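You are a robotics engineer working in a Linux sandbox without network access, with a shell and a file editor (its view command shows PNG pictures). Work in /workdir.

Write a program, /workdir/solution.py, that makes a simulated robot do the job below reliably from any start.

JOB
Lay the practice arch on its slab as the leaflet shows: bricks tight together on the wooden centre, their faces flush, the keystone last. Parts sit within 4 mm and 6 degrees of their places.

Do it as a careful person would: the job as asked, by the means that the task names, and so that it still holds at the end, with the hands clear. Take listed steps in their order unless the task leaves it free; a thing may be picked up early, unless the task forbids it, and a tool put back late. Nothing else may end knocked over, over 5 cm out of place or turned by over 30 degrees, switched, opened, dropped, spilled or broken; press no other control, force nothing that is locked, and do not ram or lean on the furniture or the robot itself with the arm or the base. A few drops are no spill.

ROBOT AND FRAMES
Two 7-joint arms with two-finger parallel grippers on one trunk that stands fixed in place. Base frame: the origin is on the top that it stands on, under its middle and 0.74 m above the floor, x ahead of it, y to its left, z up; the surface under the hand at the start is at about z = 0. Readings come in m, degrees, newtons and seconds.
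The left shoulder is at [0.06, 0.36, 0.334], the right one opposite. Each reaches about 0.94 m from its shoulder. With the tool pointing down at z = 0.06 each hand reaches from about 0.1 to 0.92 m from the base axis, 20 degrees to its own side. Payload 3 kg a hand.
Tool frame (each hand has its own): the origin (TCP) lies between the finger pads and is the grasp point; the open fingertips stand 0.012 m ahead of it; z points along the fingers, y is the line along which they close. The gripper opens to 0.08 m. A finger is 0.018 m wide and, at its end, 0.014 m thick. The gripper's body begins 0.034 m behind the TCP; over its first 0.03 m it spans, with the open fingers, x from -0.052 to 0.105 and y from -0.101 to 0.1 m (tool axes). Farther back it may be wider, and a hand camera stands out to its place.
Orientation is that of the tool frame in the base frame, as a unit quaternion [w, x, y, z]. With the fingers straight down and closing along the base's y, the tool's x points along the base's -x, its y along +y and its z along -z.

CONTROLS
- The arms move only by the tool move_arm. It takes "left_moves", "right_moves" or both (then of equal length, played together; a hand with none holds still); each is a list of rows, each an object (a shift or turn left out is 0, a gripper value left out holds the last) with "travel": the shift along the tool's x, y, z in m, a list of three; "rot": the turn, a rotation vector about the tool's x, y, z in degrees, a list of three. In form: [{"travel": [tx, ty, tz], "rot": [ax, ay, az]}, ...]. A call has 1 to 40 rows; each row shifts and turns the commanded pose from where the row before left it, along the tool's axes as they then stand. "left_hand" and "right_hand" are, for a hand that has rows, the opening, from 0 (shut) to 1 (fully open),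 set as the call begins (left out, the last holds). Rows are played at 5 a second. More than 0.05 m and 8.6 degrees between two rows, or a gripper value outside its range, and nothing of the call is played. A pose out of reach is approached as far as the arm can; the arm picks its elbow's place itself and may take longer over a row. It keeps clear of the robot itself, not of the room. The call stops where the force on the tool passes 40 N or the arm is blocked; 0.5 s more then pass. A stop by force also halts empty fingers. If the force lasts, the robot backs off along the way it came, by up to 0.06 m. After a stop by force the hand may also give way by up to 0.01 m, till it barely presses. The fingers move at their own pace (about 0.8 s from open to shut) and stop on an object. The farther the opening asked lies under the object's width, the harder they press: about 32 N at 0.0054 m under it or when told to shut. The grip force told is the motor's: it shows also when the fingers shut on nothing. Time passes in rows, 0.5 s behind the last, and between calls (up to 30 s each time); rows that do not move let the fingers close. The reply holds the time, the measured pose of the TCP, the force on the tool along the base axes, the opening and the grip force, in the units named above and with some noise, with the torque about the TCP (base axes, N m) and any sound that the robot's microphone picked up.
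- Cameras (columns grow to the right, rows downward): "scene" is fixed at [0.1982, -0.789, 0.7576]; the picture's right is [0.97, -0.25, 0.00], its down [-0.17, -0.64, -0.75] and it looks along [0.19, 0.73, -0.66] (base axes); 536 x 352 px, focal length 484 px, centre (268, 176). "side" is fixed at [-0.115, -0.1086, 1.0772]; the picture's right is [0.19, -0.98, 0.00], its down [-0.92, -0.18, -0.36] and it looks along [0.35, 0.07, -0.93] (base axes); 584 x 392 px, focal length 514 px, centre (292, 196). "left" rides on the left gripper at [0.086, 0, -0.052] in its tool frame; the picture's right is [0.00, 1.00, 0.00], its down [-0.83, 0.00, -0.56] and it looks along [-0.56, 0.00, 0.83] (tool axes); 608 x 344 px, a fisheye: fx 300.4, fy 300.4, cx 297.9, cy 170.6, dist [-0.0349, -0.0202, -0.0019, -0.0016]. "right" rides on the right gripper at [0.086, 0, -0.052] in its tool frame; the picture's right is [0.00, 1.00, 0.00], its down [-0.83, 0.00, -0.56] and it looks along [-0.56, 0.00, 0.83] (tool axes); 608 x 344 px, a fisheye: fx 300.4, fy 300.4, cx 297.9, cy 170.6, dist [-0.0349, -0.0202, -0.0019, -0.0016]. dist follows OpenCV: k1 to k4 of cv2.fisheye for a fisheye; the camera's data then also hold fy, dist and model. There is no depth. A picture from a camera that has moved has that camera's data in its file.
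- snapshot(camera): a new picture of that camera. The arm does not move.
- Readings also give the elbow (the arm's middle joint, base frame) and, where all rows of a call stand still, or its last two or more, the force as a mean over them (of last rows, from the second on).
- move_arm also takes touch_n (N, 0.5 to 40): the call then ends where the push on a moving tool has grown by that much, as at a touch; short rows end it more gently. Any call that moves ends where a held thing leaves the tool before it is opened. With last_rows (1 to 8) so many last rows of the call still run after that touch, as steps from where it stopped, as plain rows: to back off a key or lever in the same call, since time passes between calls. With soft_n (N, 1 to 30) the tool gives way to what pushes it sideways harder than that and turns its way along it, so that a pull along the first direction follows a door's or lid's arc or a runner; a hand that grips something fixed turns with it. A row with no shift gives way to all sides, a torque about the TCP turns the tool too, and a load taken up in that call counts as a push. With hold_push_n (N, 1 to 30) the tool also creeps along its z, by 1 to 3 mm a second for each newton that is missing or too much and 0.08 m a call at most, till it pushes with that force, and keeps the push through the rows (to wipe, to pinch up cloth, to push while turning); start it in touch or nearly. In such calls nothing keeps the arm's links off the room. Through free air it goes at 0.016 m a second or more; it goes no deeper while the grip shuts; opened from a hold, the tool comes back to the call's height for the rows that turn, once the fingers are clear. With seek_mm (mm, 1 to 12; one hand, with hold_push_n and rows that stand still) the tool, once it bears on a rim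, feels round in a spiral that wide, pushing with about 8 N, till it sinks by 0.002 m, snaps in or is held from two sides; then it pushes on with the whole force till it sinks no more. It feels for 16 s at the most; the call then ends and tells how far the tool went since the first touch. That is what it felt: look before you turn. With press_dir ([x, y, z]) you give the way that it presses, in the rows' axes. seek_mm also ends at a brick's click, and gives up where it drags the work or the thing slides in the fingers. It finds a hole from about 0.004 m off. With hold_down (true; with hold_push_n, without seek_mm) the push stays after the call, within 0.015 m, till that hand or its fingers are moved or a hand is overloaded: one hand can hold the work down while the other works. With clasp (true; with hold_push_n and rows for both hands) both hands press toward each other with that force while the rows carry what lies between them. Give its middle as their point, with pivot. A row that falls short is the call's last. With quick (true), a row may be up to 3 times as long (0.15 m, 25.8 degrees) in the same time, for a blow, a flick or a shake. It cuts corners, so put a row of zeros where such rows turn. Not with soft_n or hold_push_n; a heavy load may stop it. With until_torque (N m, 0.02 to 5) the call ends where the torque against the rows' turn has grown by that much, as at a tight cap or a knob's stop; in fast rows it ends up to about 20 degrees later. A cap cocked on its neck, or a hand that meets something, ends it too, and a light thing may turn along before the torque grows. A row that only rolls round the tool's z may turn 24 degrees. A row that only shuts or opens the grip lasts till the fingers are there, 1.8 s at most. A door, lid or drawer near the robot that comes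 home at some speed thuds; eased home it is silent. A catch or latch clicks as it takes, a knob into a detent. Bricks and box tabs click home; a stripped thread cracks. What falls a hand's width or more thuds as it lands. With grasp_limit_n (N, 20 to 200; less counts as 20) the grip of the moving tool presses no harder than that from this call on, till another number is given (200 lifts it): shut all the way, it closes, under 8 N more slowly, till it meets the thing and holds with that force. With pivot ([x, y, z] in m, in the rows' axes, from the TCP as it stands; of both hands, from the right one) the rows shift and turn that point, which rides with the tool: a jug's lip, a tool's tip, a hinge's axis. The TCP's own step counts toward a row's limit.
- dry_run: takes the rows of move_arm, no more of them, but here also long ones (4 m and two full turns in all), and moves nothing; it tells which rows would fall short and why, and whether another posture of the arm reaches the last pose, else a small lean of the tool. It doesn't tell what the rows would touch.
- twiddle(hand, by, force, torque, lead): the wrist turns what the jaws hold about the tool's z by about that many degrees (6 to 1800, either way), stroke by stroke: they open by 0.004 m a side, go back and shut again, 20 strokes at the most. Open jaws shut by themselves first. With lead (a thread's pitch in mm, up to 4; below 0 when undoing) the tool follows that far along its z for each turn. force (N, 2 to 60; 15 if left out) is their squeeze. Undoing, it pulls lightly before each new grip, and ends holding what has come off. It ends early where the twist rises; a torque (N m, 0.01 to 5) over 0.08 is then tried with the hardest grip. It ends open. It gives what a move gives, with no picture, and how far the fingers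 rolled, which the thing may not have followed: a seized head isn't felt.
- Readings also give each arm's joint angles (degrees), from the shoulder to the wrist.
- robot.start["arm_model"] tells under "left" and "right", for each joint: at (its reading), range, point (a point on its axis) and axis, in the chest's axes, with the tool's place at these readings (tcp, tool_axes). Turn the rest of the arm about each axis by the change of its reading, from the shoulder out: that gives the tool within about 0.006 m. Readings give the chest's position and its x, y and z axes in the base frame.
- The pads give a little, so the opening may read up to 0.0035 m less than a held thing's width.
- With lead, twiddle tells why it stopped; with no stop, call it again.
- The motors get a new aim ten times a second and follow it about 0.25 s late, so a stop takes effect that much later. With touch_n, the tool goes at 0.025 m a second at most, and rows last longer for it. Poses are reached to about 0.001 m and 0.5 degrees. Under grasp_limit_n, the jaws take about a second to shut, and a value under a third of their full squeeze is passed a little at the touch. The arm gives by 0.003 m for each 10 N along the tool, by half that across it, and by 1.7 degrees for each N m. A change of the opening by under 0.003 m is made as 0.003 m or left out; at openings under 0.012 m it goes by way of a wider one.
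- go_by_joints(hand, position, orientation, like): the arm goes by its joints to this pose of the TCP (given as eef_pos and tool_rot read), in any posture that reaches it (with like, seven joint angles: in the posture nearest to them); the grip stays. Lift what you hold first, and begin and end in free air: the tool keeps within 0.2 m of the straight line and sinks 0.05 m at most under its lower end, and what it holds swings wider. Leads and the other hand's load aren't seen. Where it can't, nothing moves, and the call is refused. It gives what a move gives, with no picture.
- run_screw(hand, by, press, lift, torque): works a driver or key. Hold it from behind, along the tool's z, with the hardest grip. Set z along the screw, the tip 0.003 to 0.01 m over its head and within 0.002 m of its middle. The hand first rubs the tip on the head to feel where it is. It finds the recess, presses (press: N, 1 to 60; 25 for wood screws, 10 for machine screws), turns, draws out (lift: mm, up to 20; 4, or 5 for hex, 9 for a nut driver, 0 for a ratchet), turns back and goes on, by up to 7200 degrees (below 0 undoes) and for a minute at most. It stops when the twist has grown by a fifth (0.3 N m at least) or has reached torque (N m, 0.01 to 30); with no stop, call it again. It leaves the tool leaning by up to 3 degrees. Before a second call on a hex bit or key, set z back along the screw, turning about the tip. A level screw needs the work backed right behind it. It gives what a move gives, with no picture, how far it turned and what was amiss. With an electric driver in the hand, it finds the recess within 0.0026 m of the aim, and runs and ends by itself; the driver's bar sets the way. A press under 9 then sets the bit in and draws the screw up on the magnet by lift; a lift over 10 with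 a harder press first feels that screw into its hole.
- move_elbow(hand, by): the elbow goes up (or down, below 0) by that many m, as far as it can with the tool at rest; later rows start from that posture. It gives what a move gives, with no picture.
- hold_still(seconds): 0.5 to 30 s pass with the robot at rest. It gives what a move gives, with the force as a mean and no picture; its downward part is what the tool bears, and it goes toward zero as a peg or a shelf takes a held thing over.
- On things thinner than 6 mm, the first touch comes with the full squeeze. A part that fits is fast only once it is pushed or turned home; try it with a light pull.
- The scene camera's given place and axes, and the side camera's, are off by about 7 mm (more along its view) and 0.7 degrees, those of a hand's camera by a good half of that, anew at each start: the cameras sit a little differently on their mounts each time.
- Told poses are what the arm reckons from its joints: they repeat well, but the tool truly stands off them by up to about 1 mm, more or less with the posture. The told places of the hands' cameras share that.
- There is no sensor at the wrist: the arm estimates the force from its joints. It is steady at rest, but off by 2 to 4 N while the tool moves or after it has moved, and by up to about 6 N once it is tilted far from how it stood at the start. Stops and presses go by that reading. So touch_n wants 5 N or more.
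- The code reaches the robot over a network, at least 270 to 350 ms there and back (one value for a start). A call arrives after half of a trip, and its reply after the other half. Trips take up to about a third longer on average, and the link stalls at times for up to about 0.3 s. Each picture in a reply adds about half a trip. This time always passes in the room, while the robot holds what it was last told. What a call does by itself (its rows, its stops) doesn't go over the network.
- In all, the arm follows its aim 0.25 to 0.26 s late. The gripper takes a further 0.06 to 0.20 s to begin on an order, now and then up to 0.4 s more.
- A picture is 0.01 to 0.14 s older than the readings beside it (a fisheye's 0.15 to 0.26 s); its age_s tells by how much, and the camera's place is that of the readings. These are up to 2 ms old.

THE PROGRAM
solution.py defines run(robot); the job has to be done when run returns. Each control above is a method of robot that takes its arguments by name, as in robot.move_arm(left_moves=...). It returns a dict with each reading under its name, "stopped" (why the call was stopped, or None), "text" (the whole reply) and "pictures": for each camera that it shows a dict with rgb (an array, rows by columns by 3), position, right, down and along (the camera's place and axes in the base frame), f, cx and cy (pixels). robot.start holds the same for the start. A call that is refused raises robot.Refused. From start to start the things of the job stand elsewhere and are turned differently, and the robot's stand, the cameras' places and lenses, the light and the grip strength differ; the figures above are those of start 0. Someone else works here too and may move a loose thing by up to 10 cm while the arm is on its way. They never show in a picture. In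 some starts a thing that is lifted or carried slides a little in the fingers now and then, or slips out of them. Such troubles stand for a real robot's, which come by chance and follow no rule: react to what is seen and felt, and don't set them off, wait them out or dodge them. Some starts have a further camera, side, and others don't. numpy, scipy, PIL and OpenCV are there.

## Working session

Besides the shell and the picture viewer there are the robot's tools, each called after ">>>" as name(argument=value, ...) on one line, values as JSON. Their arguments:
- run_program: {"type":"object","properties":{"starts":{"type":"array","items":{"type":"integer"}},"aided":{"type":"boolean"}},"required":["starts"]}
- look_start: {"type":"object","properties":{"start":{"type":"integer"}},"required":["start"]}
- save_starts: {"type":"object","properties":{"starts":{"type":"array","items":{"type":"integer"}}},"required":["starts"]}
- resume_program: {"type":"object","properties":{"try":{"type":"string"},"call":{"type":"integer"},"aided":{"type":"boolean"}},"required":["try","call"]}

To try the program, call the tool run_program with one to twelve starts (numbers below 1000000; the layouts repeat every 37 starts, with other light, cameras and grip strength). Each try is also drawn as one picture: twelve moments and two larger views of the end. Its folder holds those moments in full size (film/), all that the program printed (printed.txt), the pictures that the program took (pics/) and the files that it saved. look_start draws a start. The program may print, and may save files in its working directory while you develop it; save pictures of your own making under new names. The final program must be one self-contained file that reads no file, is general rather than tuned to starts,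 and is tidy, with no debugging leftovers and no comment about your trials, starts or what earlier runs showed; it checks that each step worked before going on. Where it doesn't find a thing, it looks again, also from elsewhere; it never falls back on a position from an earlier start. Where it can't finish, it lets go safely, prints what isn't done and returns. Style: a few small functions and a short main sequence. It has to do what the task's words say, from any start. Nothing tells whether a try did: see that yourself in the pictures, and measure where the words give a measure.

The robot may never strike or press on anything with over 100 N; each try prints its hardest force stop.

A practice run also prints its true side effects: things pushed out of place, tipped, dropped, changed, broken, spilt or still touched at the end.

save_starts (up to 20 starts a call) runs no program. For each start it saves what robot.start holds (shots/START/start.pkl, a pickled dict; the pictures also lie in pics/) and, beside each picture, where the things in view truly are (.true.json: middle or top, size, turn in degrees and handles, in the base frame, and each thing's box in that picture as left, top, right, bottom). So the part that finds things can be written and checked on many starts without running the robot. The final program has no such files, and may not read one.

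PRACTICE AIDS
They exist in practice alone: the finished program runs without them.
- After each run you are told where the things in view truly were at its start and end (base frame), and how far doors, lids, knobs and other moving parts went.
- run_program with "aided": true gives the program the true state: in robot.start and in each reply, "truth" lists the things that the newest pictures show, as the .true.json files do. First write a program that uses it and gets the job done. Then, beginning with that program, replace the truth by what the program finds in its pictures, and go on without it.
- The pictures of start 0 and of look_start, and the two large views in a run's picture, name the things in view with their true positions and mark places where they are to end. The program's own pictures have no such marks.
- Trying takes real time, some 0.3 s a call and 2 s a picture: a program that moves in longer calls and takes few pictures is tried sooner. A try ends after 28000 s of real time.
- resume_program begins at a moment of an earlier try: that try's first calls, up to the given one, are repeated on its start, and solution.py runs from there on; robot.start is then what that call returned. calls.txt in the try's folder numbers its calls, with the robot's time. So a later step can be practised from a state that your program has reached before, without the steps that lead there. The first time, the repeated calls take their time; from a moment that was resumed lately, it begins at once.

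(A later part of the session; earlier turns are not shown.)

```bash
cd /workdir; cat src/c_arm.py src/e_job.py
```

```text
# ---------------------------------------------------------------- the arms' build

LINKS = [  # each joint's place in the link before it, and the number of its axis
    ((0, 0, 0), 2), ((0, 0, 0), 1), ((0, 0, 0.316), 2), ((0.0825, 0, 0), 1), ((-0.0825, 0, 0.384), 2), ((0, 0, 0), 1),
    ((-0.088, 0, 0.207), 2),
]
BALLS = np.array([  # link, x, y, z and radius, in mm, of the balls that make up an arm
    (0, 0, 0, -290, 80), (0, 0, 0, -230, 70), (0, 0, 0, -170, 62), (0, 0, -10, -110, 60), (0, 0, -45, -55, 56),
    (0, 0, -72, 0, 58),
    (1, 0, 0, 0, 56), (1, 0, 72, 0, 58), (1, 0, 45, 55, 56), (1, 0, 10, 120, 60), (1, 0, 0, 190, 60),
    (2, 0, 0, -70, 60), (2, 82, 55, 0, 58), (3, 0, -55, 0, 58), (3, -82, 0, 90, 60),
    (4, 0, 0, -225, 58), (4, 0, 50, -175, 50), (4, 0, 85, -110, 36), (4, 0, 85, -55, 42), (4, 0, 75, 0, 56),
    (5, 0, 0, 0, 55), (5, -88, 20, 0, 56), (5, -88, 0, 60, 48),
    (6, 0, 0, -115, 47), (6, 0, 58, -130, 32), (6, 0, 72, -85, 34), (6, 0, -72, -85, 34), (6, 0, 82, -52, 21),
    (6, 0, -82, -52, 21), (6, 90, 0, -60, 22), (6, 0, 38, -10, 18), (6, 0, -38, -10, 18),
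])
RADII = BALLS[:, 4] * MM
BASE, FOREARM, LOWER_ARM, OUTER_ARM = slice(0, 11), slice(12, 23), slice(15, None), slice(11, None)
FROM_OWN, FROM_OTHER, FROM_TRUNK = RADII + MM * np.array([  # the balls, with the berth that the robot gives them
    [31, 36, 39] + [6] * 29, [33, 40] + [45] * 30, [12] * 15 + [34] * 17])
SWINGS = np.radians([0, 8, -8, 18, -18, 30, -30, 45, -45, 60, -60])[:, None]  # of the wrist round the tool
STOPS = np.array([(-135, -55, -162, 38, -162, -22, -199), (135, 97, 162, 173, 162, 177, 109)])
SLACK = (30, 25, 30, 14, 40, 40, 24)  # how far from its stops a joint is at ease
PARKED = np.array([45, -25, -60, 120, -20, 85, -45])


def dot(a, b):
    return (a * b).sum(-1, keepdims=True)


def tightness(gap, easy):
    """A cost that rises from 0 at an easy gap to 8 at none, and steeply from there on."""
    share = np.maximum(0, 1 - gap / easy)
    return 8 * share ** 2 + 1000 * np.maximum(0, share - 1)


def gap_between(centres, radii, others, other_radii):
    """The least gap between two sets of balls."""
    squares = dot(centres, centres) + (dot(others, others) - 2 * others @ centres.swapaxes(-1, -2)).swapaxes(-1, -2)
    return (np.sqrt(abs(squares)) - radii[:, None] - other_radii).min((-2, -1))


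def gap_to(things, centres, radii):
    """A lower bound of the gap between a set of balls and the things or the table."""
    return (np.minimum(centres[..., 2], distances(things, centres, radii + 0.06)) - radii).min(-1)


class Linkage:
    """An arm's kinematics. Its methods take whole arrays of postures (joint readings) or of tool poses."""

    def __init__(self, side):
        self.side, self.shoulder = side, np.array([0.06, 0.36 * side, 0.334])
        self.signs = np.array([-side if axis == 2 else 1 for _, axis in LINKS])

    def neighbour(self):
        """The balls of the other arm, which is parked while this one moves."""
        return Linkage(-self.side).balls(PARKED)

    def chain(self, postures):
        """The frames of the seven links; the last is the tool's."""
        frames = [frame(*self.shoulder)]
        for (offset, axis), angle in zip(LINKS, np.moveaxis(np.radians(postures * self.signs), -1, 0)):
            link, i, j = np.zeros((*angle.shape, 4, 4)) + frame(*offset), (axis + 1) % 3, (axis + 2) % 3
            link[..., i, i] = link[..., j, j] = np.cos(angle)
            link[..., j, i], link[..., i, j] = np.sin(angle), -np.sin(angle)
            frames.append(frames[-1] @ link)
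        return np.stack(frames[1:], -3)

    def balls(self, postures):
        frames = self.chain(postures)[..., :3, :]
        spots = (np.c_[BALLS[:, 1:4] * MM, np.ones(len(BALLS))][BALLS[:, 0] == link] for link in range(7))
        return np.concatenate([spot @ frames[..., link, :, :].swapaxes(-1, -2) for link, spot in enumerate(spots)], -2)

    @np.errstate(invalid="ignore", divide="ignore")
    def postures(self, poses):
        """For each pose an elbow-up posture for each of the SWINGS; NaN where there is none."""
        x, y, z, place = np.moveaxis(poses[..., None, :3, :], -1, 0)
        hub = place - self.shoulder - 0.207 * z
        back = unit(dot(hub, z) * z - hub)
        back = np.cos(SWINGS) * back + np.sin(SWINGS) * np.cross(z, back)
        reach, line = norm(hub + 0.088 * back, axis=-1, keepdims=True), unit(hub + 0.088 * back)
        (upper, lower), kinks = np.hypot(0.0825, [0.316, 0.384]), np.arctan2(0.0825, [0.316, 0.384])
        elbow = np.arccos((reach ** 2 - upper ** 2 - lower ** 2) / (2 * upper * lower)) + kinks.sum()
        slant = np.arccos((reach ** 2 + lower ** 2 - upper ** 2) / (2 * reach * lower)) + kinks[1]
        backward, forward = dot(line, back), dot(line, z)
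        bend = np.arctan2(-backward, forward) - np.arccos(np.cos(slant) / np.hypot(backward, forward))
        forearm = np.cos(bend) * z - np.sin(bend) * back
        inner = unit(dot(line, forearm) * forearm - line)
        hinge, upper_arm = np.cross(forearm, inner), np.cos(elbow) * forearm - np.sin(elbow) * inner
        rise = np.cross(upper_arm, hinge)[..., 2:]
        east, north, up = np.split(upper_arm, 3, -1)
        angles = [np.arctan2(rise * north, rise * east), np.sign(rise) * np.arccos(up),
                  np.arctan(hinge[..., 2:] / rise), elbow,
                  np.arctan2(-dot(np.cross(z, back), inner), dot(np.cross(z, back), hinge)), bend,
                  np.arctan2(-dot(back, y), dot(back, x))]
        middle = STOPS.mean(0)
        return (np.degrees(np.concatenate(angles, -1)) * self.signs - middle + 180) % 360 - 180 + middle

    def strain(self, postures, scene=()):
        """A cost for how near the joints are to their stops, the arm to the robot itself, and the forearm to things."""
        costs = tightness(np.minimum(postures - STOPS[0], STOPS[1] - postures), SLACK).sum(-1)
        possible = costs < 100
        balls = self.balls(postures[possible])
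        own = gap_between(balls[:, LOWER_ARM], RADII[LOWER_ARM], balls[:, BASE], FROM_OWN[BASE])
        other = gap_between(balls[:, OUTER_ARM], RADII[OUTER_ARM], self.neighbour, FROM_OTHER)
        trunk = (norm(balls[..., :2], axis=-1) - FROM_TRUNK).min(-1)
        room = gap_to(scene, balls[:, FOREARM], RADII[FOREARM]) - 0.008
        costs[possible] += sum(tightness(gap, 0.03) for gap in (own, other, trunk, room))
        return np.where(possible, costs + (postures[..., 4] / 90) ** 2, np.inf)

    def raised(self, posture, height):
        """A posture like that one, with the tool lifted to the height as far as the joints allow."""
        goal = self.chain(posture)[6]
        goal[2, 3] = max(goal[2, 3], height)
        for share in (0.3, 0.5, 1):
            here, *probes = self.chain(posture + np.eye(8, 7, -1))[:, 6]
            slopes = np.array([step_to(here, probe) for probe in probes]).T
            posture = np.clip(posture + share * np.linalg.lstsq(slopes, step_to(here, goal), rcond=0.01)[0], *STOPS)
        return posture

    def drawn_in(self, posture, share):
        """The posture that share of the way to one in which the hand is high up, at half reach."""
        x, y, _ = self.chain(posture)[5, :3, 3] - self.shoulder
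        bearing = np.clip(-self.side * np.degrees(np.arctan2(y, x)), -70, 60)
        return posture + share * ((bearing, -10, 0, 130, 0, 60, posture[6]) - posture)


def spaced(path, strides):
    """Postures along the path, after its first, that are at most the strides apart in each joint."""
    return np.vstack([np.linspace(a, b, int(max(abs(b - a) / strides)) + 2)[1:] for a, b in zip(path, path[1:])])


# ---------------------------------------------------------------- moving

Route = namedtuple("Route", "cost excess vias path")
DICE = np.random.default_rng(0)


class Trouble(Exception):
    """A step did not go as meant; the spot, if any, is where to look for what has changed."""

    def __init__(self, what, spot=None, lost=None):
        super().__init__(what)
        self.spot, self.lost = spot, lost


class Arm(Linkage):
    def __init__(self, robot, name):
        super().__init__(1 if name == "left" else -1)
        self.robot, self.name, self.other = robot, name, None
        self.mount, self.load, self.grasp, self.came_by = np.zeros(6), None, None, []
        self.unseen, self.failed = 0, []  # looks in a row that missed the load; poses from which a step failed
        self.read(robot.start)

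    @property
    def parked(self):
        return abs(self.posture - PARKED).max() < 20

    def read(self, reply):
        self.pose, self.posture = frame(*reply[f"{self.name}_eef_pos"]), np.array(reply[f"{self.name}_joint angles"])
        self.pose[:3, :3] = Rotation.from_quat(np.roll(reply[f"{self.name}_tool_rot"], -1)).as_matrix()
        self.width, self.stopped = reply[f"{self.name}_width"], reply.get("stopped")
        if self.load:
            self.load.pose = self.pose @ inv(self.grasp)
            if self.width < 0.02 or "left the" in (self.stopped or ""):
                lost, self.load = self.load, None
                raise Trouble(f"the {lost.kind} has slipped from the fingers", lost.middle, lost)

    def move(self, goal, stride=0.02, **options):
        """Goes straight to the goal; tells whether it got there."""
        distance, angle = apart(self.pose, goal)
        count, rows, here = min(40, int(max(distance / stride, angle / 8)) + 1), [], self.pose
        shift, spin = (goal - here)[:3, 3] / count, step_to(here, goal)[3:] / count
        for _ in range(count):
            step = np.r_[shift @ here[:3, :3], spin]
            rows.append({"travel": step[:3].tolist(), "rot": np.degrees(spin).tolist()})
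            here = nudged(here, step)
        self.read(self.robot.move_arm(**{f"{self.name}_moves": rows}, **options))
        distance, angle = apart(self.pose, goal)
        return not self.stopped and distance < 6 * MM and angle < 5

    def feel(self, goal, force=8):
        """Goes slowly to the goal, unless it touches something."""
        return self.move(goal, stride=5 * MM, touch_n=force)

    def grip(self, width):
        still = [{"travel": [0, 0, 0]}] * 3
        self.read(self.robot.move_arm(**{f"{self.name}_moves": still, f"{self.name}_hand": min(1, width / 0.08)}))

    def look(self):
        self.read(self.robot.hold_still(seconds=0.5))
        view = View(self.robot.snapshot(camera=self.name)["pictures"][self.name], self.mount, self.width)
        self.pose = view.tool
        if self.load:
            self.load.pose = self.pose @ inv(self.grasp)
            view.carried[self.load] = Thing(self.load.kind, self.load.pose)
        return view

    def fail(self, pose, what, spot=None):
        self.failed.append(pose)
        return Trouble(what, spot)

    def has_failed(self, pose):
        return any(alike(pose, other) for other in self.failed)

    def hazard(self, postures, scene):
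        """A cost for how near the arm, with its hand and load, comes to things in these postures."""
        centres, radii = self.balls(postures)[:, LOWER_ARM], RADII[LOWER_ARM]
        if self.load:
            points = apply(inv(self.grasp), self.load.shape.probes[::5])
            centres = np.hstack([centres, apply_each(self.chain(postures)[:, 6], points)])
            radii = np.r_[radii, np.zeros(len(points))]
        bottoms = centres[..., 2] - radii
        low = tightness(bottoms.min(1), 0.14) / 4 + ((centres[..., 0] + radii > 0.54) & (bottoms < 0.29)).any(1)
        behind = tightness(centres[..., 0].min(1) + 0.15, 0.22)
        return low + behind + tightness(gap_to([t for t in scene if t is not self.load], centres, radii) - 0.005, 0.04)

    def rate(self, vias, end, scene):
        """The route through the vias to the end, with its cost and by how much it gets tighter than its ends demand."""
        path = [self.posture, *vias, end]
        path = [a for a, b in zip(path, path[1:]) if a is self.posture or abs(a - b).max() > 3] + [end]
        steps = np.vstack([self.posture, spaced(path, (3, 3, 3, 3, 6, 6, 10))])
        costs = np.c_[0.3 * np.minimum(self.strain(np.clip(steps, *STOPS)), 5000), self.hazard(steps, scene)]
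        demanded = np.maximum(np.minimum.accumulate(costs), np.minimum.accumulate(costs[::-1])[::-1])
        excess = (costs - 1.2 * demanded).max()
        return Route((costs + 0.1).sum() + 2 * len(path) + 50 * max(0, excess - 7), excess, np.array(vias), path)

    def route(self, end, scene):
        """A route that is raised and drawn in to pass over everything, and bent round what is still in the way."""
        ups = [(self.raised(self.posture, height), self.raised(end, height)) for height in np.arange(0.12, 0.35, 0.055)]
        ways = [[a, self.drawn_in(a, share), self.drawn_in(b, share), b] for a, b in ups for share in (0, 0.3, 0.6, 1)]
        ways.append([*self.came_by[::-1], *ways[-1][2:]])
        best = min((self.rate(vias, end, scene) for vias in ways), key=lambda route: route.cost)
        for _ in range(400):
            if best.excess < 7:
                break
            bend = DICE.normal(0, DICE.uniform(3, 25), 7) * (DICE.random(7) < 0.5)
            bend = bend * (DICE.random((len(best.vias), 1)) < 0.5)
            best = min(best, self.rate(np.clip(best.vias + bend, *STOPS), end, scene), key=lambda route: route.cost)
        return best

    def travel(self, end, scene):
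        """Goes to the end posture on a clear route, once the other arm is parked."""
        if end is not PARKED:
            self.other.park(scene)
        route, aim = self.route(end, scene), self.chain(end)[6]
        if route.excess > 20:
            raise self.fail(aim, f"the {self.name} arm has no clear route")
        for start, stop in itertools.pairwise([self.posture, *spaced(route.path, (70, 70, 70, 70, 90, 90, 360))]):
            self.follow(start, stop, scene)
            if self.stopped:
                raise self.fail(aim, f"the {self.name} arm was held up on its way", self.pose[:3, 3])
            if not alike(self.pose, self.chain(stop)[6]):
                open_air = 0.42, 0.15 * self.side, 0.4
                self.move(frame(*0.05 * unit(open_air - self.pose[:3, 3])) @ self.pose)
                raise self.fail(aim, f"the {self.name} arm finds no way")
        self.came_by = route.path[-5:-1]

    def follow(self, start, stop, scene):
        """Goes along a leg of a route by the joints or, failing that, in straight steps through the same tool poses.

        In straight steps the arm places its elbow itself, and from there the way by the joints may not be clear.
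        """
        if abs(self.posture - start).max() < 8 or self.rate([], stop, scene).excess < 3:
            pose = self.chain(stop)[6]
            place, turn = pose[:3, 3].tolist(), np.roll(Rotation.from_matrix(pose[:3, :3]).as_quat(), 1).tolist()
            with contextlib.suppress(self.robot.Refused):
                self.read(self.robot.go_by_joints(hand=self.name, position=place, orientation=turn, like=stop.tolist()))
< truncated lines 272-383 >
...ets = detect(["leaflet"] * 2, EdgeMap(views, (0.3, -1), (0.9, 1), cell=8 * MM), scene, least=0.5,
                          reaches=(20, 12, 8, 5, 3, 2), blur=1.2)
        fixed = [Thing("stand", leaflet.pose) for leaflet in leaflets]
        scene += detect(site.missing(), EdgeMap(views, *TABLE), scene + fixed)
        fit(scene, views, fixed, reaches=(2, 1.5, 1.5), mounts=mounts)
        hull = ConvexHull(np.vstack([apply(t.pose, t.shape.corners)[:, :2] for t in scene]))
        site.area, site.bounds = hull.equations, (hull.min_bound, hull.max_bound)
        site.slab, site.scene = scene[0], site.scene + scene + fixed
        site.scene[:3] = walls(max([t.pose[0, 3] for t in leaflets], default=0.6),
                               min(-0.63, hull.min_bound[1] - 0.15), max(0.63, hull.max_bound[1] + 0.15))


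def look_around(site, spot):
    """Looks at the spot from three sides, if it can with the arm that is loaded or else nearer, and takes stock."""
    views, spot = [], np.array([*spot[:2], 0.03])
    for bearing in (60, 180, 300):
        eyes = [apply(frame(*spot, yaw=bearing + swing), np.array([0.13, 0, height]))
                for swing in (0, 35, -35) for height in (0.3, 0.4)]
        poses = [looking(np.maximum(eye, (0.15, -9, 0)), spot, yaw) for eye in eyes for yaw in range(0, 360, 30)]
        for arm in sorted(site.arms, key=lambda arm: norm(spot - arm.shoulder) - 9 * bool(arm.load)):
            if arm.go_to_one(poses, [10 * pose[2, 3] for pose in poses], site.scene):
                views.append(arm.look())
                break
    site.doubts = [other for other in site.doubts if norm(other[:2] - spot[:2]) > 0.08]
    if views:
        take_stock(site, views, spot[:2] - 0.25, spot[:2] + 0.25)


def play(part):
    """How a loose part may be off from where it is thought to be."""
    return leeway(np.eye(4), (3, 3, 3), (4, 4, 4)) if part.leaning else ROUGHLY_LEVEL


def in_sight(thing, views, scene):
    return agreement(thing, views, scene)[1] > 40 * len(views) ** 0.5


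def gone(thing, views, scene, ways=ROUGHLY_LEVEL, least=0.4):
    """Measures a thing anew if the views show enough of it; tells whether they show that it is not there."""
    return in_sight(thing, views, scene) and not measure(thing, views, scene, ways, least=least)


def take_stock(site, views, low, high):
    """Forgets what the views show to be gone, and searches that part of the table for what is missing."""
    scene, slab = site.scene, site.slab
    def within(thing):
        return (low < thing.middle[:2]).all() and (thing.middle[:2] < high).all()
    for part in [t for t in scene if t.loose and within(t) and all(t is not a.load for a in site.arms)]:
        if gone(part, views, scene, play(part)):
            site.forget(part)
    if within(slab):
        if gone(slab, views, scene):
            others, edge_map = [t for t in scene if t is not slab and not t.place], EdgeMap(views, low, high, 5 * MM)
            for found in detect(["slab"], edge_map, others, least=0.3, reaches=(8, 5, 3, 2)):
                slab.move_to(found.pose @ frame(yaw=180 * (apart(found.pose, slab.pose)[1] > 90)))
        if measure(slab, views, scene, ROUGHLY_LEVEL):
            check_arch(site, views)
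    scene += detect(site.missing(), EdgeMap(views, low, high), scene, tipped=True, least=0.42)


def is_seated(site, part, views, least=0):
    """Measures how the part sits in its place; tells whether it is there, or None if the views don't show the place."""
    part.pose = goal = site.slab.pose @ PLACES[part.place]
    if not in_sight(part, views, site.scene):
        return None
    fit([part], views, site.scene, (5, 3, 2, 1.5), leeway(goal, (1, 1.5, 0.5), (0.5, 1, 1.5)))
    distance, angle = part.off(goal)
    part.askew = part.kind not in PINNED and (distance > 3 * MM or angle > 4)
    return bool(agreement(part, views, site.scene)[0] > max(least, 0.85 - hue_share(part, views, site.scene)))


def check_arch(site, views):
    """Forgets laid parts that have left their places, and takes note of missing ones that sit in a place."""
    for part in site.unsettled():
        if is_seated(site, part, views) is False:
            site.forget(part)
    for place in [place for place in PLACES if place not in site.laid]:
        part = Thing(place[0], site.slab.pose @ PLACES[place], place)
        if part.kind in site.missing() and is_seated(site, part, views, least=0.48):
            site.scene.append(part)
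            site.slab.riders.append(part)


# ---------------------------------------------------------------- handling parts

LOOKOUT_COSTS, LOOKOUTS = zip(*(  # tool poses beside the slab and across it, from which both its ends show past a load
    (abs(abs(yaw) - 90) / 30 + 15 * (height - aside), frame(yaw=yaw) @ frame(-aside, 0, height) @ DOWN)
    for yaw in (90, -90, 60, -60, 120, -120) for aside in (0.12, 0.06, 0) for height in (0.17, 0.21, 0.25, 0.29)))
SLIDES = [frame(x * MM, 0, z * MM, pitch=pitch) for x, z, pitch in [  # ways in which a load can shift in the fingers
    (0, 7, 0), (7, 0, 0), (-7, 0, 0), (0, 0, 12), (0, 0, -12), (0, 14, 0), (0, -7, 0), (0, 7, 25), (0, 7, -25),
    (0, 0, 40), (0, 0, -40)]]
DESCENTS = {  # the way into a place, in mm outward and up; parts on pins shun the end plate first, then the centre
    "pier": [(-0.8, 68), (-0.8, 48), (0.6, 40), (0.3, -0.5)], "skewback": [(-0.6, 37), (-0.6, 14), (0.3, -0.5)],
    **dict.fromkeys(("centre", *VOUSSOIRS), [(0, 12), (0, -0.5)]),
}
ASIDES = [(0, 0, 0), (0, 1.3, 0), (0, -1.3, 0)], [(0, 0, 0), (-0.7, 0, 0), (0.9, 0, 0)]


def check_load(arm, view, scene):
    """Measures how the part lies in the fingers, where it may have slid."""
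    if agreement(arm.load, [view], scene)[1] > 30:
        starts = [view.tool @ slide @ inv(view.tool) for slide in SLIDES]
        seen = measure(arm.load, [view], scene, leeway(view.tool, (3, 1, 3), (3, 4, 2)), starts)
        arm.grasp, arm.unseen = inv(arm.load.pose) @ view.tool, 0 if seen else arm.unseen + 1
        if arm.unseen > 1:
            raise Trouble(f"the {arm.load.kind} is not seen in the fingers", view.tool[:3, 3])


def reach(site, plan):
    """Brings the hand to the part, which it measures twice on the way; returns the pose from which it set out."""
    _, arm, part, approach = plan[:4]
    scene, views, poses = site.scene, [], passage(part.kind, *taking(plan))
    arm.grip(opening(arm, part, approach) * MM)
    arm.travel(arm.easiest(poses, scene)[1], scene)
    for stand_off in (frame(z=-0.04), frame()):
        views.append(arm.look())
        moved = gone(part, views, scene, play(part))
        rating, visible = agreement(part, views[-1:], scene)
        if moved or rating < 0.3 and visible > 40:
            raise Trouble(f"the {part.kind} is no longer where it was", part.middle)
        if not arm.feel(part.pose @ approach @ stand_off):
            raise arm.fail(poses[0], f"the hand did not get to the {part.kind}", part.middle)
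    return poses[0]


def push(site, plan):
    arm, part = plan.arm, plan.part
    arm.failed.append(reach(site, plan))
    arm.feel(plan.goal @ plan.grasp, 12)
    arm.move(frame(z=0.05) @ arm.pose)
    site.forget(part)
    site.doubts.append(apply(plan.goal, part.shape.middle))


def pick(site, plan):
    _, arm, part, approach, grasp = plan[:5]
    outset = reach(site, plan)
    arm.grip(0)
    if arm.width < 0.02:
        raise Trouble(f"the fingers missed the {part.kind}", part.middle)
    arm.load, arm.grasp, arm.unseen, above = part, grasp, 0, lifted(part.kind, part.pose, part.place) @ approach
    if part.place:
        part.place = None
        site.slab.riders.remove(part)
    if not arm.move(above) and arm.stopped:
        raise arm.fail(outset, f"the {part.kind} did not come up", part.middle)
    check_load(arm, arm.look(), site.scene)


def goal_of(site, plan):
    return site.slab.pose @ PLACES[plan.place] if plan.place else plan.goal


def check_hold(site, plan):
    """Makes sure that the plan still works if the load has slid in the fingers."""
    arm, goal, (distance, angle) = plan.arm, goal_of(site, plan), apart(plan.arm.grasp, plan.grasp)
    if (distance > 5 * MM or angle > 6) and crowding(arm, plan.part, goal, arm.grasp, plan.place, site.scene) > 45:
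        raise Trouble(f"the {plan.part.kind} is not held as planned")


def carry(site, plan):
    """Takes the load to where it is just clear of its goal."""
    arm, part, goal = plan.arm, plan.part, goal_of(site, plan)
    check_hold(site, plan)
    cost, posture = arm.easiest(passage(part.kind, goal, arm.grasp, plan.place)[::-1], site.scene)
    if cost == np.inf:
        raise arm.fail(lifted(part.kind, goal, plan.place) @ plan.grasp, f"the {part.kind}'s goal is out of reach")
    arm.travel(posture, site.scene)


def let_go(arm, wide=False):
    """Opens the fingers, if not wide then just enough to pass the load, and draws back."""
    width = max(opening(arm, arm.load, arm.grasp) * MM, arm.width + 0.008) + 0.002
    arm.load = None
    arm.grip(0.08 if wide else width)
    arm.move(arm.pose @ frame(z=-0.1), stride=0.025)


def set_down(site, plan):
    arm, part = plan.arm, plan.part
    carry(site, plan)
    check_load(arm, arm.look(), site.scene)
    check_hold(site, plan)
    above = arm.pose
    arm.feel(plan.goal @ arm.grasp)
    if part.off(plan.goal)[0] > 4 * MM:
        raise arm.fail(above, f"the {part.kind} did not get down to the table", part.middle)
    let_go(arm)
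    part.pose = plan.goal
    if gone(part, [arm.look()], site.scene):
        raise Trouble(f"the {part.kind} did not stay where it was put", part.middle)


def put_away(site, arm):
    """Lowers the load, however it is held, onto a free spot and lets go."""
    part, spots = arm.load, list(free_poses(site, arm.load, np.eye(4)))
    if spots:
        arm.go_to_one([frame(z=0.15) @ pose @ DOWN for _, pose in spots], [3 * cost for cost, _ in spots], site.scene)
    arm.feel(frame(z=0.016 - arm.pose[2, 3]) @ arm.pose)
    let_go(arm, wide=True)
    site.forget(part)
    site.doubts.append(arm.pose[:3, 3])


def take_aim(site, arm, views, ways, least):
    """Adds a view, and measures the load and the slab in the same pictures."""
    views.append(arm.look())
    check_load(arm, views[-1], site.scene)
    if gone(site.slab, views, site.scene, ways, least):
        raise Trouble("the slab is no longer where it was", site.slab.middle)


def lower(site, plan, aside):
    """Takes aim twice as it lowers the load into its place, that many mm off the line; tells whether it got home."""
    arm, part, views = plan.arm, plan.part, []
    descent = [frame(*np.add((x, 0, z), aside) * MM) for x, z in DESCENTS[part.kind]]
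    for stage in (descent[:1], descent):
        take_aim(site, arm, views, leeway(np.eye(4), (2, 2, 0.7), (0.1, 0.1, 0.3)), 0.25)
        if stage is not descent:
            check_hold(site, plan)
        goal = goal_of(site, plan)
        if not all(arm.feel(goal @ step @ arm.grasp, 10) for step in stage):
            break
    for force in (12, 15, 20):
        x, y, height = step_to(goal, part.pose)[:3]
        if 1.5 * MM < height < 0.011:
            arm.feel(goal @ frame(x, y, -0.5 * MM) @ arm.grasp, force)
    return step_to(goal, part.pose)[2] < 3 * MM


def lay(site, plan):
    arm, part, slab = plan.arm, plan.part, site.slab
    if arm.go_to_one(slab.pose @ LOOKOUTS, LOOKOUT_COSTS, site.scene):
        take_aim(site, arm, [], ROUGHLY_LEVEL, 0.4)
    carry(site, plan)
    above = arm.pose
    part.lays += 1
    for aside in ASIDES[part.lays % 2]:
        if lower(site, plan, aside):
            break
        arm.move(above)
    else:
        arm.failed += [above] * (part.lays > 1)
        raise Trouble(f"the {part.kind} did not go home", slab.middle)
    let_go(arm)
    part.place = plan.place
    slab.riders.append(part)
    views = [arm.look()]
    measure(slab, views, site.scene, ROUGHLY_LEVEL)
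    if is_seated(site, part, views) is False or part.askew:
        raise Trouble(f"the {part.kind} does not sit right", slab.middle)


# ---------------------------------------------------------------- the job

def free_hands(site):
    """Draws empty hands back from whatever they are at, and puts a load away if it is not known how it is held."""
    for arm in site.arms:
        if arm.load:
            arm.grip(0)
            if arm.unseen > 1:
                put_away(site, arm)
        elif arm.pose[2, 3] < 0.18:
            arm.grip(max(arm.width + 0.002, 0.056))
            arm.move(arm.pose @ frame(z=-0.05))


def settle_doubt(site):
    """Looks where something may have changed, and over the whole table if a part is still missing then."""
    free_hands(site)
    look_around(site, site.doubts[-1])
    if site.missing() and not site.holder and site.surveys < 5:
        survey(site)


def carry_out(site, plan):
    if site.holder:
        plan.arm.grasp = plan.grasp
    else:
        (pick if opening(plan.arm, plan.part, plan.approach) else push)(site, plan)
    if site.holder:
        (lay if plan.place else set_down)(site, plan)


def start_afresh(site):
    """Surveys the table with empty hands; tells whether that was still worth a try."""
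    if site.surveys >= MOST_SURVEYS:
        return False
    if site.holder:
        put_away(site, site.holder)
    survey(site)
    return True


def advance(site):
    """Does the next thing that is to be done; tells whether there was one."""
    if not site.slab:
        return start_afresh(site)
    parts, places = site.next_step()
    if places in ([], STEPS[-1]) and site.inspected != len(site.laid):  # the arch, before and after its keystone
        site.inspected = len(site.laid)
        site.doubts.append(site.slab.middle)
    if site.doubts:
        settle_doubt(site)
    elif not places:
        return False
    elif plan := next(plans_for(site, parts, places), None):
        carry_out(site, plan)
    else:
        return start_afresh(site)
    return True


def withdraw(site):
    if site.holder:
        put_away(site, site.holder)
    free_hands(site)
    for arm in site.arms:
        arm.park(site.scene)


def keep_at(site, action, rounds):
    """Repeats the action as long as it has more to do or runs into trouble."""
    for _ in range(rounds):
        try:
            if not action(site):
                return
        except Trouble as trouble:
            print(trouble)
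            site.doubts += [] if trouble.spot is None else [trouble.spot]
            if trouble.lost:
                site.forget(trouble.lost)


def run(robot):
    site = Site(robot)
    for arm in site.arms:
        arm.move(frame(z=0.38 - arm.pose[2, 3]) @ arm.pose, stride=0.04)
    keep_at(site, advance, 120)
    keep_at(site, withdraw, 4)
    undone = ["%s %+d" % place for place in PLACES if place not in site.laid or site.laid[place].askew]
    print("Not laid: " + ", ".join(undone) if undone else "The arch is laid.")
```

```bash
cd /workdir; sed -n 265,300p src/c_arm.py; sed -n 1,85p src/e_job.py; cat resite.py t9.py t36.py dev.py sub.py
```

```text
        In straight steps the arm places its elbow itself, and from there the way by the joints may not be clear.
        """
        if abs(self.posture - start).max() < 8 or self.rate([], stop, scene).excess < 3:
            pose = self.chain(stop)[6]
            place, turn = pose[:3, 3].tolist(), np.roll(Rotation.from_matrix(pose[:3, :3]).as_quat(), 1).tolist()
            with contextlib.suppress(self.robot.Refused):
                self.read(self.robot.go_by_joints(hand=self.name, position=place, orientation=turn, like=stop.tolist()))
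                return
        for step in spaced([start, stop], 15):
            if not self.move(self.chain(step)[6], stride=0.04):
                return

    def park(self, scene):
        if not self.parked:
            self.travel(PARKED, scene)

    def easiest(self, poses, scene):
        """What it costs to pass the poses with one and the same swing, and the posture at the first of them."""
        postures = self.postures(np.array(poses))
        costs = self.strain(postures, [t for t in scene if t is not self.load]).max(0)
        return costs.min(), postures[0, costs.argmin()]

    def go_to_one(self, poses, costs, scene):
        """Goes to the cheapest of the poses, with strain and hazard counted in; tells whether one would do."""
        postures = self.postures(np.array(poses))
        costs = self.strain(postures) + [[cost + 99 * self.has_failed(pose)] for cost, pose in zip(costs, poses)]
        postures, costs = postures[costs < 30], costs[costs < 30]
        costs = costs + 3 * self.hazard(postures, scene)
        if costs.min(initial=30) < 30:
            self.travel(postures[(costs + abs(postures - self.posture).max(1) / 150).argmin()], scene)
        return costs.min(initial=30) < 30


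# ---------------------------------------------------------------- keeping track of things

SURVEY = [  # eye, target and yaw for the left hand; the right hand's are their mirror images
    ((0.42, 0.55, 0.45), (0.45, 0.58, 0), 0), ((0.42, 0.55, 0.40), (0.22, 0.62, 0), -130),
    ((0.40, 0.33, 0.45), (0.38, 0.25, 0), -90), ((0.42, 0.12, 0.40), (0.20, 0.10, 0), -170),
    ((0.42, 0.08, 0.45), (0.47, 0.08, 0), -15),
]
TABLE, MOST_SURVEYS = ((-0.1, -1.0), (0.8, 0.8)), 8
ROUGHLY_LEVEL = leeway(np.eye(4), (5, 5, 0.7), (0.1, 0.1, 2))


def walls(ahead, right, left):
    """Bounds for the arms, a hand's width beyond these lines; what the room holds out there is not known."""
    return [Thing("wall", frame(ahead)), Thing("wall", frame(y=right, yaw=-90)), Thing("wall", frame(y=left, yaw=90))]


class Site:
    """The arms, and what is known of the things on the table."""

    def __init__(self, robot):
        self.arms = left, right = Arm(robot, "left"), Arm(robot, "right")
        left.other, right.other = right, left
        self.scene = walls(0.57, -0.63, 0.63) + [Thing("pillar", frame(*arm.shoulder[:2])) for arm in self.arms]
        self.slab, self.area, self.bounds = None, None, None
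        self.doubts = []  # spots where things may have changed
        self.surveys, self.inspected = 0, 0

    @property
    def holder(self):
        return next((arm for arm in self.arms if arm.load), None)

    @property
    def laid(self):
        return {part.place: part for part in self.slab.riders} if self.slab else {}

    def missing(self):
        return list((Counter(kind for kind, _ in PLACES) - Counter(t.kind for t in self.scene)).elements())

    def forget(self, part):
        self.scene.remove(part)
        if part.place:
            self.slab.riders.remove(part)

    def unsettled(self):
        """The laid parts that can still shift: not those on pins, nor the centre once it is boxed in."""
        boxed = any(part.kind == "skewback" for part in self.slab.riders)
        return [part for part in self.slab.riders if part.kind in VOUSSOIRS or part.kind == "centre" and not boxed]

    def next_step(self):
        """The parts for the first of the leaflet's steps that is not done, and the places open to them."""
        laid = self.laid
        for places in STEPS:
            for place in places:
                if place in laid and laid[place].askew and laid[place].lays < 3:
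                    return [laid[place]], [place]
            if free := [place for place in places if place not in laid]:
                return [t for t in self.scene if t.kind == places[0][0] and not t.place], free
        return [], []


def looking(eye, target, yaw):
    """The tool pose at which its camera looks from the eye at the target."""
    along = unit(np.subtract(target, eye))
    down = unit(np.cross(along, frame(yaw=yaw)[:3, 1]))
    camera = frame(*eye)
    camera[:3, :3] = np.c_[np.cross(down, along), down, along]
    return camera @ inv(CAMERA)


def survey(site):
    """Looks over the whole table, from other places each time; the first time it calibrates the hand cameras."""
    views, mounts = [], [arm.mount for arm in site.arms]
    shift = apply(frame(yaw=137 * site.surveys), np.array([0.04 * bool(site.surveys), 0, 0]))
    site.surveys += 1
    for arm in site.arms:
        mirror = np.array([1, arm.side, 1])
        arm.failed.clear()
        for eye, target, yaw in SURVEY:
            if arm.go_to_one([looking(eye * mirror + shift, target * mirror, yaw * arm.side)], [0], site.scene):
                views.append(arm.look())
    if site.slab:
        return take_stock(site, views, site.bounds[0] - 0.2, site.bounds[1] + 0.2)
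    scene = detect(["slab"], EdgeMap(views, *TABLE, cell=5 * MM), [], least=0.3, reaches=(8, 5, 4), blur=2.5)
from t9 import *
def resite(run,which=-1):
    s=int(run.split('start')[1])%37
    site=make_site(s); V=pickle.load(open(f'runs/{run}/log.pkl','rb'))['views']
    st=[v['stock'] for v in V if 'stock' in v][which]
    site.scene=[Thing(k,p,pl) for k,p,pl,_ in st['scene']]
    site.slab=next(t for t in site.scene if t.kind=='slab'); site.slab.riders=[t for t in site.scene if t.place]
    return site
def plot(site,name='v/a.png',extra=()):
    im=np.full((900,1300,3),255,np.uint8); px=lambda p:np.c_[650-p[:,1]*1000,800-p[:,0]*1000].round().astype(np.int32)
    for t in list(site.scene)+list(extra):
        c=apply(t.pose,t.shape.corners); cv2.polylines(im,[cv2.convexHull(px(c))],True,(0,0,0) if t not in extra else (0,0,255)); cv2.putText(im,t.kind[:2]+(str(t.rest) if t.loose else ''),tuple(px(t.middle[None])[0]),0,.4,(255,0,0))
    g=np.stack(np.meshgrid(np.arange(-.1,.8,.01),np.arange(-.65,.65,.01)),-1).reshape(-1,2); ins=(np.c_[g,np.ones(len(g))]@site.area.T).max(1)<0
    for p in px(g[ins]): im[p[1]%900,p[0]%1300]=(0,160,0)
    cv2.imwrite(name,im)
from dev import *
import sys
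class FakeRobot:
    def __init__(s,n): s.start=pickle.load(open(f'shots/{n}/start.pkl','rb'))
def make_site(s):
    T=true_things(truth(s)); site=Site(FakeRobot(s)); [setattr(a,'posture',PARKED) for a in site.arms]; mov=[t for t in T if t.kind!='leaflet']; L=[t for t in T if t.kind=='leaflet']
    site.slab=mov[0]; h=ConvexHull(np.vstack([apply(t.pose,t.shape.corners)[:,:2] for t in mov])); site.area=h.equations; site.bounds=h.min_bound,h.max_bound
    site.scene=mov+[Thing('stand',t.pose) for t in L]+walls(L[0].pose[0,3],min(-.63,h.min_bound[1]-.15),max(.63,h.max_bound[1]+.15))+[Thing('pillar',frame(*a.shoulder[:2])) for a in site.arms]
    return site
def describe(p):
    skew=round(min(apart(t @ p.grasp, p.approach)[1] for t in TWINS[p.part.kind]))
    tilt=np.degrees(np.arccos(min(1,-(p.part.pose@p.approach)[2,2])))
    d=f'{p.part.kind[0]}{p.arm.name[0].upper()}{p.cost:.0f}'+(f's{skew}' if skew else '')+(f't{tilt:.0f}' if tilt>35 else '')
    if opening(p.arm,p.part,p.grasp)==0: return f'[PUSH {d} {(p.goal-p.part.pose)[:2,3]}]'
    return d if p.place else f'[{d} {"xyz"[abs(p.grasp[:3,1]).argmax()]} r{p.part.rest}>{Thing(p.part.kind,p.goal).rest}]'
def step(site):
    parts,places=site.next_step()
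    if not places: return None
    kind=places[0][0]
    if not parts:
        t=Thing(kind,site.slab.pose@PLACES[places[0]]); t.place=places[0]; site.scene.append(t); site.slab.riders.append(t); return '(unseen)'
    p=next(plans_for(site,parts,places),None)
    if p is None:
        out=f'**{kind}{parts[0].pose[:2,3]}r{parts[0].rest}>{places}**'; p=Plan(0,None,parts[0],None,None,site.slab.pose@PLACES[places[0]],places[0])
    else: out=describe(p)
    p.part.pose,p.part.place=p.goal,p.place
    if p.place: site.slab.riders.append(p.part)
    return out
def play(site):
    out=[]
    while len(out)<25 and (o:=step(site)): out.append(o)
    return out
if __name__=='__main__':
  for s in (map(int,sys.argv[1:]) if len(sys.argv)>1 else range(37)):
    t0=time.time(); out=play(make_site(s)); print(s,round(time.time()-t0),' '.join(o for o in out if len(o)>4 or int(o[2:])>7),flush=True)
# offline walk through the whole job's routes
from t9 import *
import built
LOG=[]
def travel(self,end,scene):
    if end is not PARKED: self.other.park(scene)
    t=time.time(); r=self.route(end,scene); LOG.append((r.excess,time.time()-t,self.name,self.posture.round(),end.round(),bool(self.load),len(r.path)))
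    if r.excess>20: raise self.fail(self.chain(end)[6],'no route')
    self.posture=end.copy(); self.pose=self.chain(end)[6]; self.came_by=r.path[-5:-1]
Arm.travel=travel
def slide(arm,pose):
    q=arm.postures(pose[None])[0]; d=np.nan_to_num(abs(q-arm.posture).max(1),nan=999); arm.posture=q[d.argmin()]; arm.pose=pose
def walk(site,p):
    arm,part=p.arm,p.part; poses=passage(part.kind,*taking(p))
    arm.travel(arm.easiest(poses,site.scene)[1],site.scene)
    if opening(arm,part,p.approach)==0:
        slide(arm,frame(z=.05)@p.goal@p.grasp); return
    slide(arm,poses[3]); slide(arm,poses[4]); arm.load,arm.grasp=part,p.grasp
    try:
        if p.place: arm.go_to_one(site.slab.pose@LOOKOUTS,LOOKOUT_COSTS,site.scene)
        carry(site,p)
    finally: arm.load=None
    slide(arm,p.goal@p.grasp); slide(arm,p.goal@p.grasp@frame(z=-.1))
def around(site,spot):
    spot=np.array([*spot[:2],.03]); n=0
    for bearing in (60,180,300):
        eyes=[apply(frame(*spot,yaw=bearing+swing),np.array([0.13,0,height])) for swing in (0,35,-35) for height in (0.3,0.4)]
        poses=[looking(eye,spot,yaw) for eye in eyes for yaw in range(0,360,30)]
        for arm in sorted(site.arms,key=lambda arm:norm(spot-arm.shoulder)):
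            try:
                if arm.go_to_one(poses,[10*pose[2,3] for pose in poses],site.scene): n+=1; break
            except Trouble as e: pass
    return n
def job(site,rng=None):
    out=[]
    while len(out)<25:
        parts,places=site.next_step()
        if not places: break
        if not parts:
            t=Thing(places[0][0],site.slab.pose@PLACES[places[0]],places[0]); site.scene.append(t); site.slab.riders.append(t); continue
        p=next(plans_for(site,parts,places),None)
        if p is None:
            out.append(f'**{parts[0].kind}{parts[0].pose[:2,3]}r{parts[0].rest}**'); p=Plan(0,None,parts[0],None,None,site.slab.pose@PLACES[places[0]],places[0])
        else:
            out.append(describe(p))
            try: walk(site,p)
            except Trouble as e: out[-1]+='!!'+str(e); continue
            if rng is not None and rng.random()<.3: around(site,p.part.middle)
        p.part.pose,p.part.place=p.goal,p.place
        if p.place: site.slab.riders.append(p.part)
    return out
if __name__=='__main__':
  for s in (map(int,sys.argv[1:]) if len(sys.argv)>1 else range(37)):
    t0=time.time(); LOG.clear(); out=job(make_site(s),np.random.default_rng(s))
    print(s,round(time.time()-t0),'routes',len(LOG),'%.0fs'%sum(l[1] for l in LOG),' '.join(o for o in out if len(o)>4 or int(o[2:])>12),flush=True)
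    for l in LOG:
        if l[0]>7 or l[1]>1.5: print('    exc %.0f t %.1f'%l[:2],*l[2:],flush=True)
import os, glob, pickle, time, numpy as np, json, re
src=''.join(open(f).read() for f in sorted(glob.glob('/workdir/src/[a-z]_*.py')))
src+='\ndef note(*a): pass\n'
if not os.path.exists('/workdir/built.py') or open('/workdir/built.py').read()!=src: open('/workdir/built.py','w').write(src)
from built import *
from truthlib import truth
np.set_printoptions(precision=2,suppress=True,linewidth=180)
NAME={'arch slab':'slab','arch centre':'centre','pier brick':'pier','skewback':'skewback','arch brick':'brick','keystone':'keystone','leaflet':'leaflet'}
def true_things(T):
    return [Thing(NAME[t['name']],frame(*t['centre'][:2],0,t['yaw']+(90 if t['name']=='leaflet' else 0))) for t in T if t['name'] in NAME]
def survey_views(s):
    L=pickle.load(open(f'/workdir/runs/007_start{s}/log.pkl','rb')); M={'left':np.zeros(6),'right':np.zeros(6)}
    return [View(l['pic'],M[l['hand']],.08) for l in L],M,L
def draw(view,things,reach=2,z=3,scene=None):
    im=cv2.resize(view.lens['rgb'][...,::-1],None,fx=z,fy=z,interpolation=cv2.INTER_CUBIC)
    for t in things:
        e=find_edges(view,t,things if scene is None else scene,reach)
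        for u,o,w in zip(view.project(e.points)[0],e.offset,e.weight):
            cv2.circle(im,tuple(np.round((u+.5)*z-.5).astype(int)),1,(255,0,0) if w<.2 else (0,255,0) if abs(o)<.6 else (0,0,255),-1)
    return im
def yaw_of(T): return np.degrees(np.arctan2(T[1,0],T[0,0]))
def load_run(d):
    L=pickle.load(open(f'/workdir/runs/{d}/log.pkl','rb')); out=[]
    for v in L['views']:
        p=dict(v['pic']); p['rgb']=cv2.imdecode(p['rgb'],1)
        w=View(p,L['mounts'][v['hand']].copy(),v['reading'][v['hand']+'_width']); w.log=v; out.append(w)
    return out
def fitted(view,which=2):
    T={}
    for f in view.log.get('fits',[]):
        T[f[0]]=Thing(f[0],f[which])
        for i,(k,p) in enumerate(f[3]): T[(k,i)]=Thing(k,p)
    return list(T.values())
def show(d,ns,z=2,name='v/a.png',reach=2):
    V=load_run(d); ims=[draw(V[n],fitted(V[n]),reach=reach,z=z) for n in ns]
    cv2.imwrite('/workdir/'+name,np.vstack(ims))
def sub(f,a,b,n=1):
    f='/workdir/src/'+f; s=open(f).read(); assert s.count(a)>=1,(f,a); open(f,'w').write(s.replace(a,b) if n==0 else s.replace(a,b,n))
def between(f,a,b,new):
    f='/workdir/src/'+f; s=open(f).read(); i=s.index(a); j=s.index(b,i) if b else len(s); open(f,'w').write(s[:i]+new+s[j:])
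```

```bash
cd /workdir; ls runs/030_start87 runs/026_start87; cat src/zz_debug.txt | head -200
```

```text
runs/026_start87:
calls.txt
film
film.png
pics
printed.txt
solution.py

runs/030_start87:
calls.txt
film
film.png
log.pkl
log.txt
pics
printed.txt
solution.py

# ================= development harness (attaches by wrapping; not part of the final file) =================
import pickle, traceback, time as _time
_LOG = open("log.txt", "w")
_VIEWS = []
_STATE = {"t": 0, "truth": None, "n": 0}
_NAME = {'arch slab': 'slab', 'arch centre': 'centre', 'pier brick': 'pier', 'skewback': 'skewback', 'arch brick': 'brick', 'keystone': 'keystone'}


def _v(step):
    return "(%.1f %.1f %.1f | %.1f %.1f %.1f)" % (*(step[:3] * 1000), *np.degrees(step[3:]))


def _say(*a):
    print("%6.1f c%d v%d" % (_STATE["t"], _STATE["n"], len(_VIEWS) - 1), *a, file=_LOG, flush=True)


def _mid(thing, pose):
    m = frame(*thing.shape.middle)
    return step_to(pose @ m, thing.pose @ m)


_print, _TROUBLES, _PLANS, _T0 = print, [], [], _time.time()


def print(*a, **k):
    if isinstance(a[0], Trouble):
        _TROUBLES.append(str(a[0]))
        _say("TROUBLE", a[0])
        if len(_TROUBLES) > 4 and len(set(_TROUBLES[-5:])) == 1 and "slipped" not in _TROUBLES[-1] or len(_TROUBLES) > 30:
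            raise RuntimeError("dev abort: " + str(a[0]))
    else:
        _print(*a, **k)


_measure, _route, _take_stock, _is_seated, _lower, _carry_out, _start_afresh, _feel = (
    measure, Arm.route, take_stock, is_seated, lower, carry_out, start_afresh, Arm.feel)


def measure(thing, views, scene, *a, **k):
    before = thing.pose
    ok = _measure(thing, views, scene, *a, **k)
    rating, visible = agreement(thing, views, scene)
    _say("refit", thing.kind, _v(_mid(thing, before)), "rating %.2f" % rating, "vis %.0f" % visible, "" if ok else "FAILED", "z %.1f" % (thing.pose[2, 3] * 1000))
    _VIEWS[-1].setdefault("fits", []).append((thing.kind, before, thing.pose, [(r.kind, r.pose) for r in thing.riders]))
    return ok


def _logged_route(arm, end, scene):
    r = _route(arm, end, scene)
    steps = spaced(r.path, (3, 3, 3, 3, 6, 6, 10))
    _say("route", arm.name, len(r.path), "strain %.0f hazard %.0f" % (arm.strain(steps).max(), arm.hazard(steps, scene).max()), "excess %.0f" % r.excess, end.round().astype(int))
    return r


Arm.route = _logged_route


def take_stock(site, views, low, high):
    _VIEWS[-1]["stock"] = dict(n=len(views), low=low, high=high, scene=[(t.kind, t.pose, t.place, any(t is r.load for r in site.arms)) for t in site.scene],
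                               carried=[[(t.kind, t.pose) for t in v.carried.values()] for v in views])
    before = list(site.scene)
    _take_stock(site, views, low, high)
    _say("found", [(t.kind, t.middle.round(3), t.pose[2, :3].round(1)) for t in site.scene if t not in before],
         "gone", [t.kind for t in before if t not in site.scene], "missing", site.missing())


def is_seated(site, part, views, least=0):
    ok = _is_seated(site, part, views, least)
    if ok is not None:
        _say("RELEASED", part.kind, _v(_mid(part, site.slab.pose @ PLACES[part.place])), part.place, np.round(agreement(part, views, site.scene), 2), np.round(hue_share(part, views, site.scene), 2), ok)
    return ok


def lower(site, plan, aside):
    ok = _lower(site, plan, aside)
    _say("SEATED", plan.part.kind, _v(_mid(plan.part, goal_of(site, plan))), aside, ok)
    return ok


def start_afresh(site):
    _say("PLAN none")
    return _start_afresh(site)


def carry_out(site, p):
    _say("PLAN", p.arm.name, p.part.kind, p.part.pose[:3, 3].round(3), "->", p.goal[:3, 3].round(3), p.place,
         "cost %.1f" % p.cost, "grasp", (p.grasp[:3, 3] * 1000).round(), "lean/pitch", np.degrees(np.arcsin(np.clip(p.grasp[1::-1, 2], -1, 1))).round(), "x", "AXIS" + "xyz"[abs(p.grasp[:3, 1]).argmax()], "rest", p.part.rest, "skew", round(min(apart(t @ p.grasp, p.approach)[1] for t in TWINS[p.part.kind])))
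    _PLANS.append((p.part.kind, p.place, *p.goal[:2, 3].round(2)))
    if _PLANS.count(_PLANS[-1]) > 7 or _time.time() - _T0 > 6000:
        raise RuntimeError("dev abort: loop or time")
    _carry_out(site, p)


class _Proxy:
    def __init__(self, robot):
        self._r, self.start, self.Refused = robot, robot.start, robot.Refused
        self._known = []
        self._watch(robot.start)

    def _watch(self, r):
        T = r.get("truth")
        if T is None:
            return
        T = T["things"] if isinstance(T, dict) else T
        for t in T:
            if t["name"] in _NAME or t["name"] == "leaflet":
                c = np.array(t["centre"])
                same = [k for k in self._known if k["name"] == t["name"] and norm(np.array(k["centre"]) - c) < 0.004]
                if not same:
                    self._known.append(t)
                    if _STATE["n"] > 45 and len(_VIEWS) > 10:
                        _say("   truth", t["name"], t["centre"], t["yaw"], t["tilt"])

    def __getattr__(self, name):
        def call(**k):
            try:
                r = getattr(self._r, name)(**k)
            except self.Refused as e:
                _STATE["n"] += 1
                _say("NOTE refused", name, e, np.round(k.get("like", 0)).astype(int))
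                raise
            _STATE["n"] += 1
            _STATE["t"] = r.get("time") or _STATE["t"]
            if name == "snapshot":
                _VIEWS.append({"hand": k["camera"], "pic": {a: (cv2.imencode(".png", x)[1] if a == "rgb" else x) for a, x in r["pictures"][k["camera"]].items()}, "truth": r.get("truth"), "reading": _STATE["last"]})
                self._watch(r)
            elif name == "dry_run":
                if "every row is in reach" not in r["text"]:
                    _say("   dry:", r["text"][:260])
            else:
                _STATE["last"] = {a: b for a, b in r.items() if a not in ("pictures", "truth")}
                h = "left" if "left_moves" in k or k.get("hand") == "left" else "right"
                extra = [x for x in r["text"].split("\n") if "sound" in x or "hear" in x or "thud" in x]
                if r.get("stopped") or extra:
                    _say("   STOP", h, r.get("stopped"), r[h + "_wrist_force"], "w", r[h + "_width"], extra)
                elif name == "move_arm" and ("touch_n" in k or k.get(h + "_hand") == 0):
                    _say("   mv", h, "F", r[h + "_wrist_force"], "w", r[h + "_width"], r[h + "_grasp_force"], "q", np.round(r[h + "_joint angles"]).astype(int))
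                elif name == "go_by_joints" and abs(np.array(r[h + "_joint angles"]) - k["like"]).max() > 12:
                    _say("NOTE posture", np.round(k["like"]).astype(int), np.round(r[h + "_joint angles"]).astype(int))
            return r
        return call


_run, _Arm, _ARMS = run, Arm, []


class Arm(_Arm):
    def __init__(self, *a):
        super().__init__(*a)
        _ARMS.append(self)


def run(robot):
    t0 = _time.time()
    proxy = _Proxy(robot)
    try:
        _run(proxy)
    except Exception as e:
        _say("CRASH", traceback.format_exc())
        print("CRASH", repr(e)[:200])
    _print(len(_TROUBLES), "troubles:", "; ".join(dict.fromkeys(_TROUBLES))[:400])
    _say("real", round(_time.time() - t0), "cpu", round(_time.process_time()), "MB", __import__("resource").getrusage(0).ru_maxrss // 1000)
    pickle.dump({"views": _VIEWS, "mounts": {a.name: a.mount for a in _ARMS}}, open("log.pkl", "wb"))


_follow, _mv, _ING = _Arm.follow, _Arm.move, []


def _logged_follow(arm, start, stop, scene):
    off = abs(arm.posture - start).max()
    if off >= 8:
        _say("NOTE off route by %.0f, excess %.0f" % (off, arm.rate([], stop, scene).excess))
    _ING.append(1)
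    try:
        _follow(arm, start, stop, scene)
    finally:
        _ING.pop()


def _logged_move(arm, goal, *a, **k):
    ok = _mv(arm, goal, *a, **k)
    if _ING:
        _say("  step", goal[:3, 3].round(3), "off", np.round(apart(arm.pose, goal), 3), arm.posture.round().astype(int))
    if not ok and not arm.stopped:
        _say("NOTE fell short", np.round(apart(arm.pose, goal), 3), arm.posture.round().astype(int))
    return ok


_Arm.follow, _Arm.move = _logged_follow, _logged_move
```

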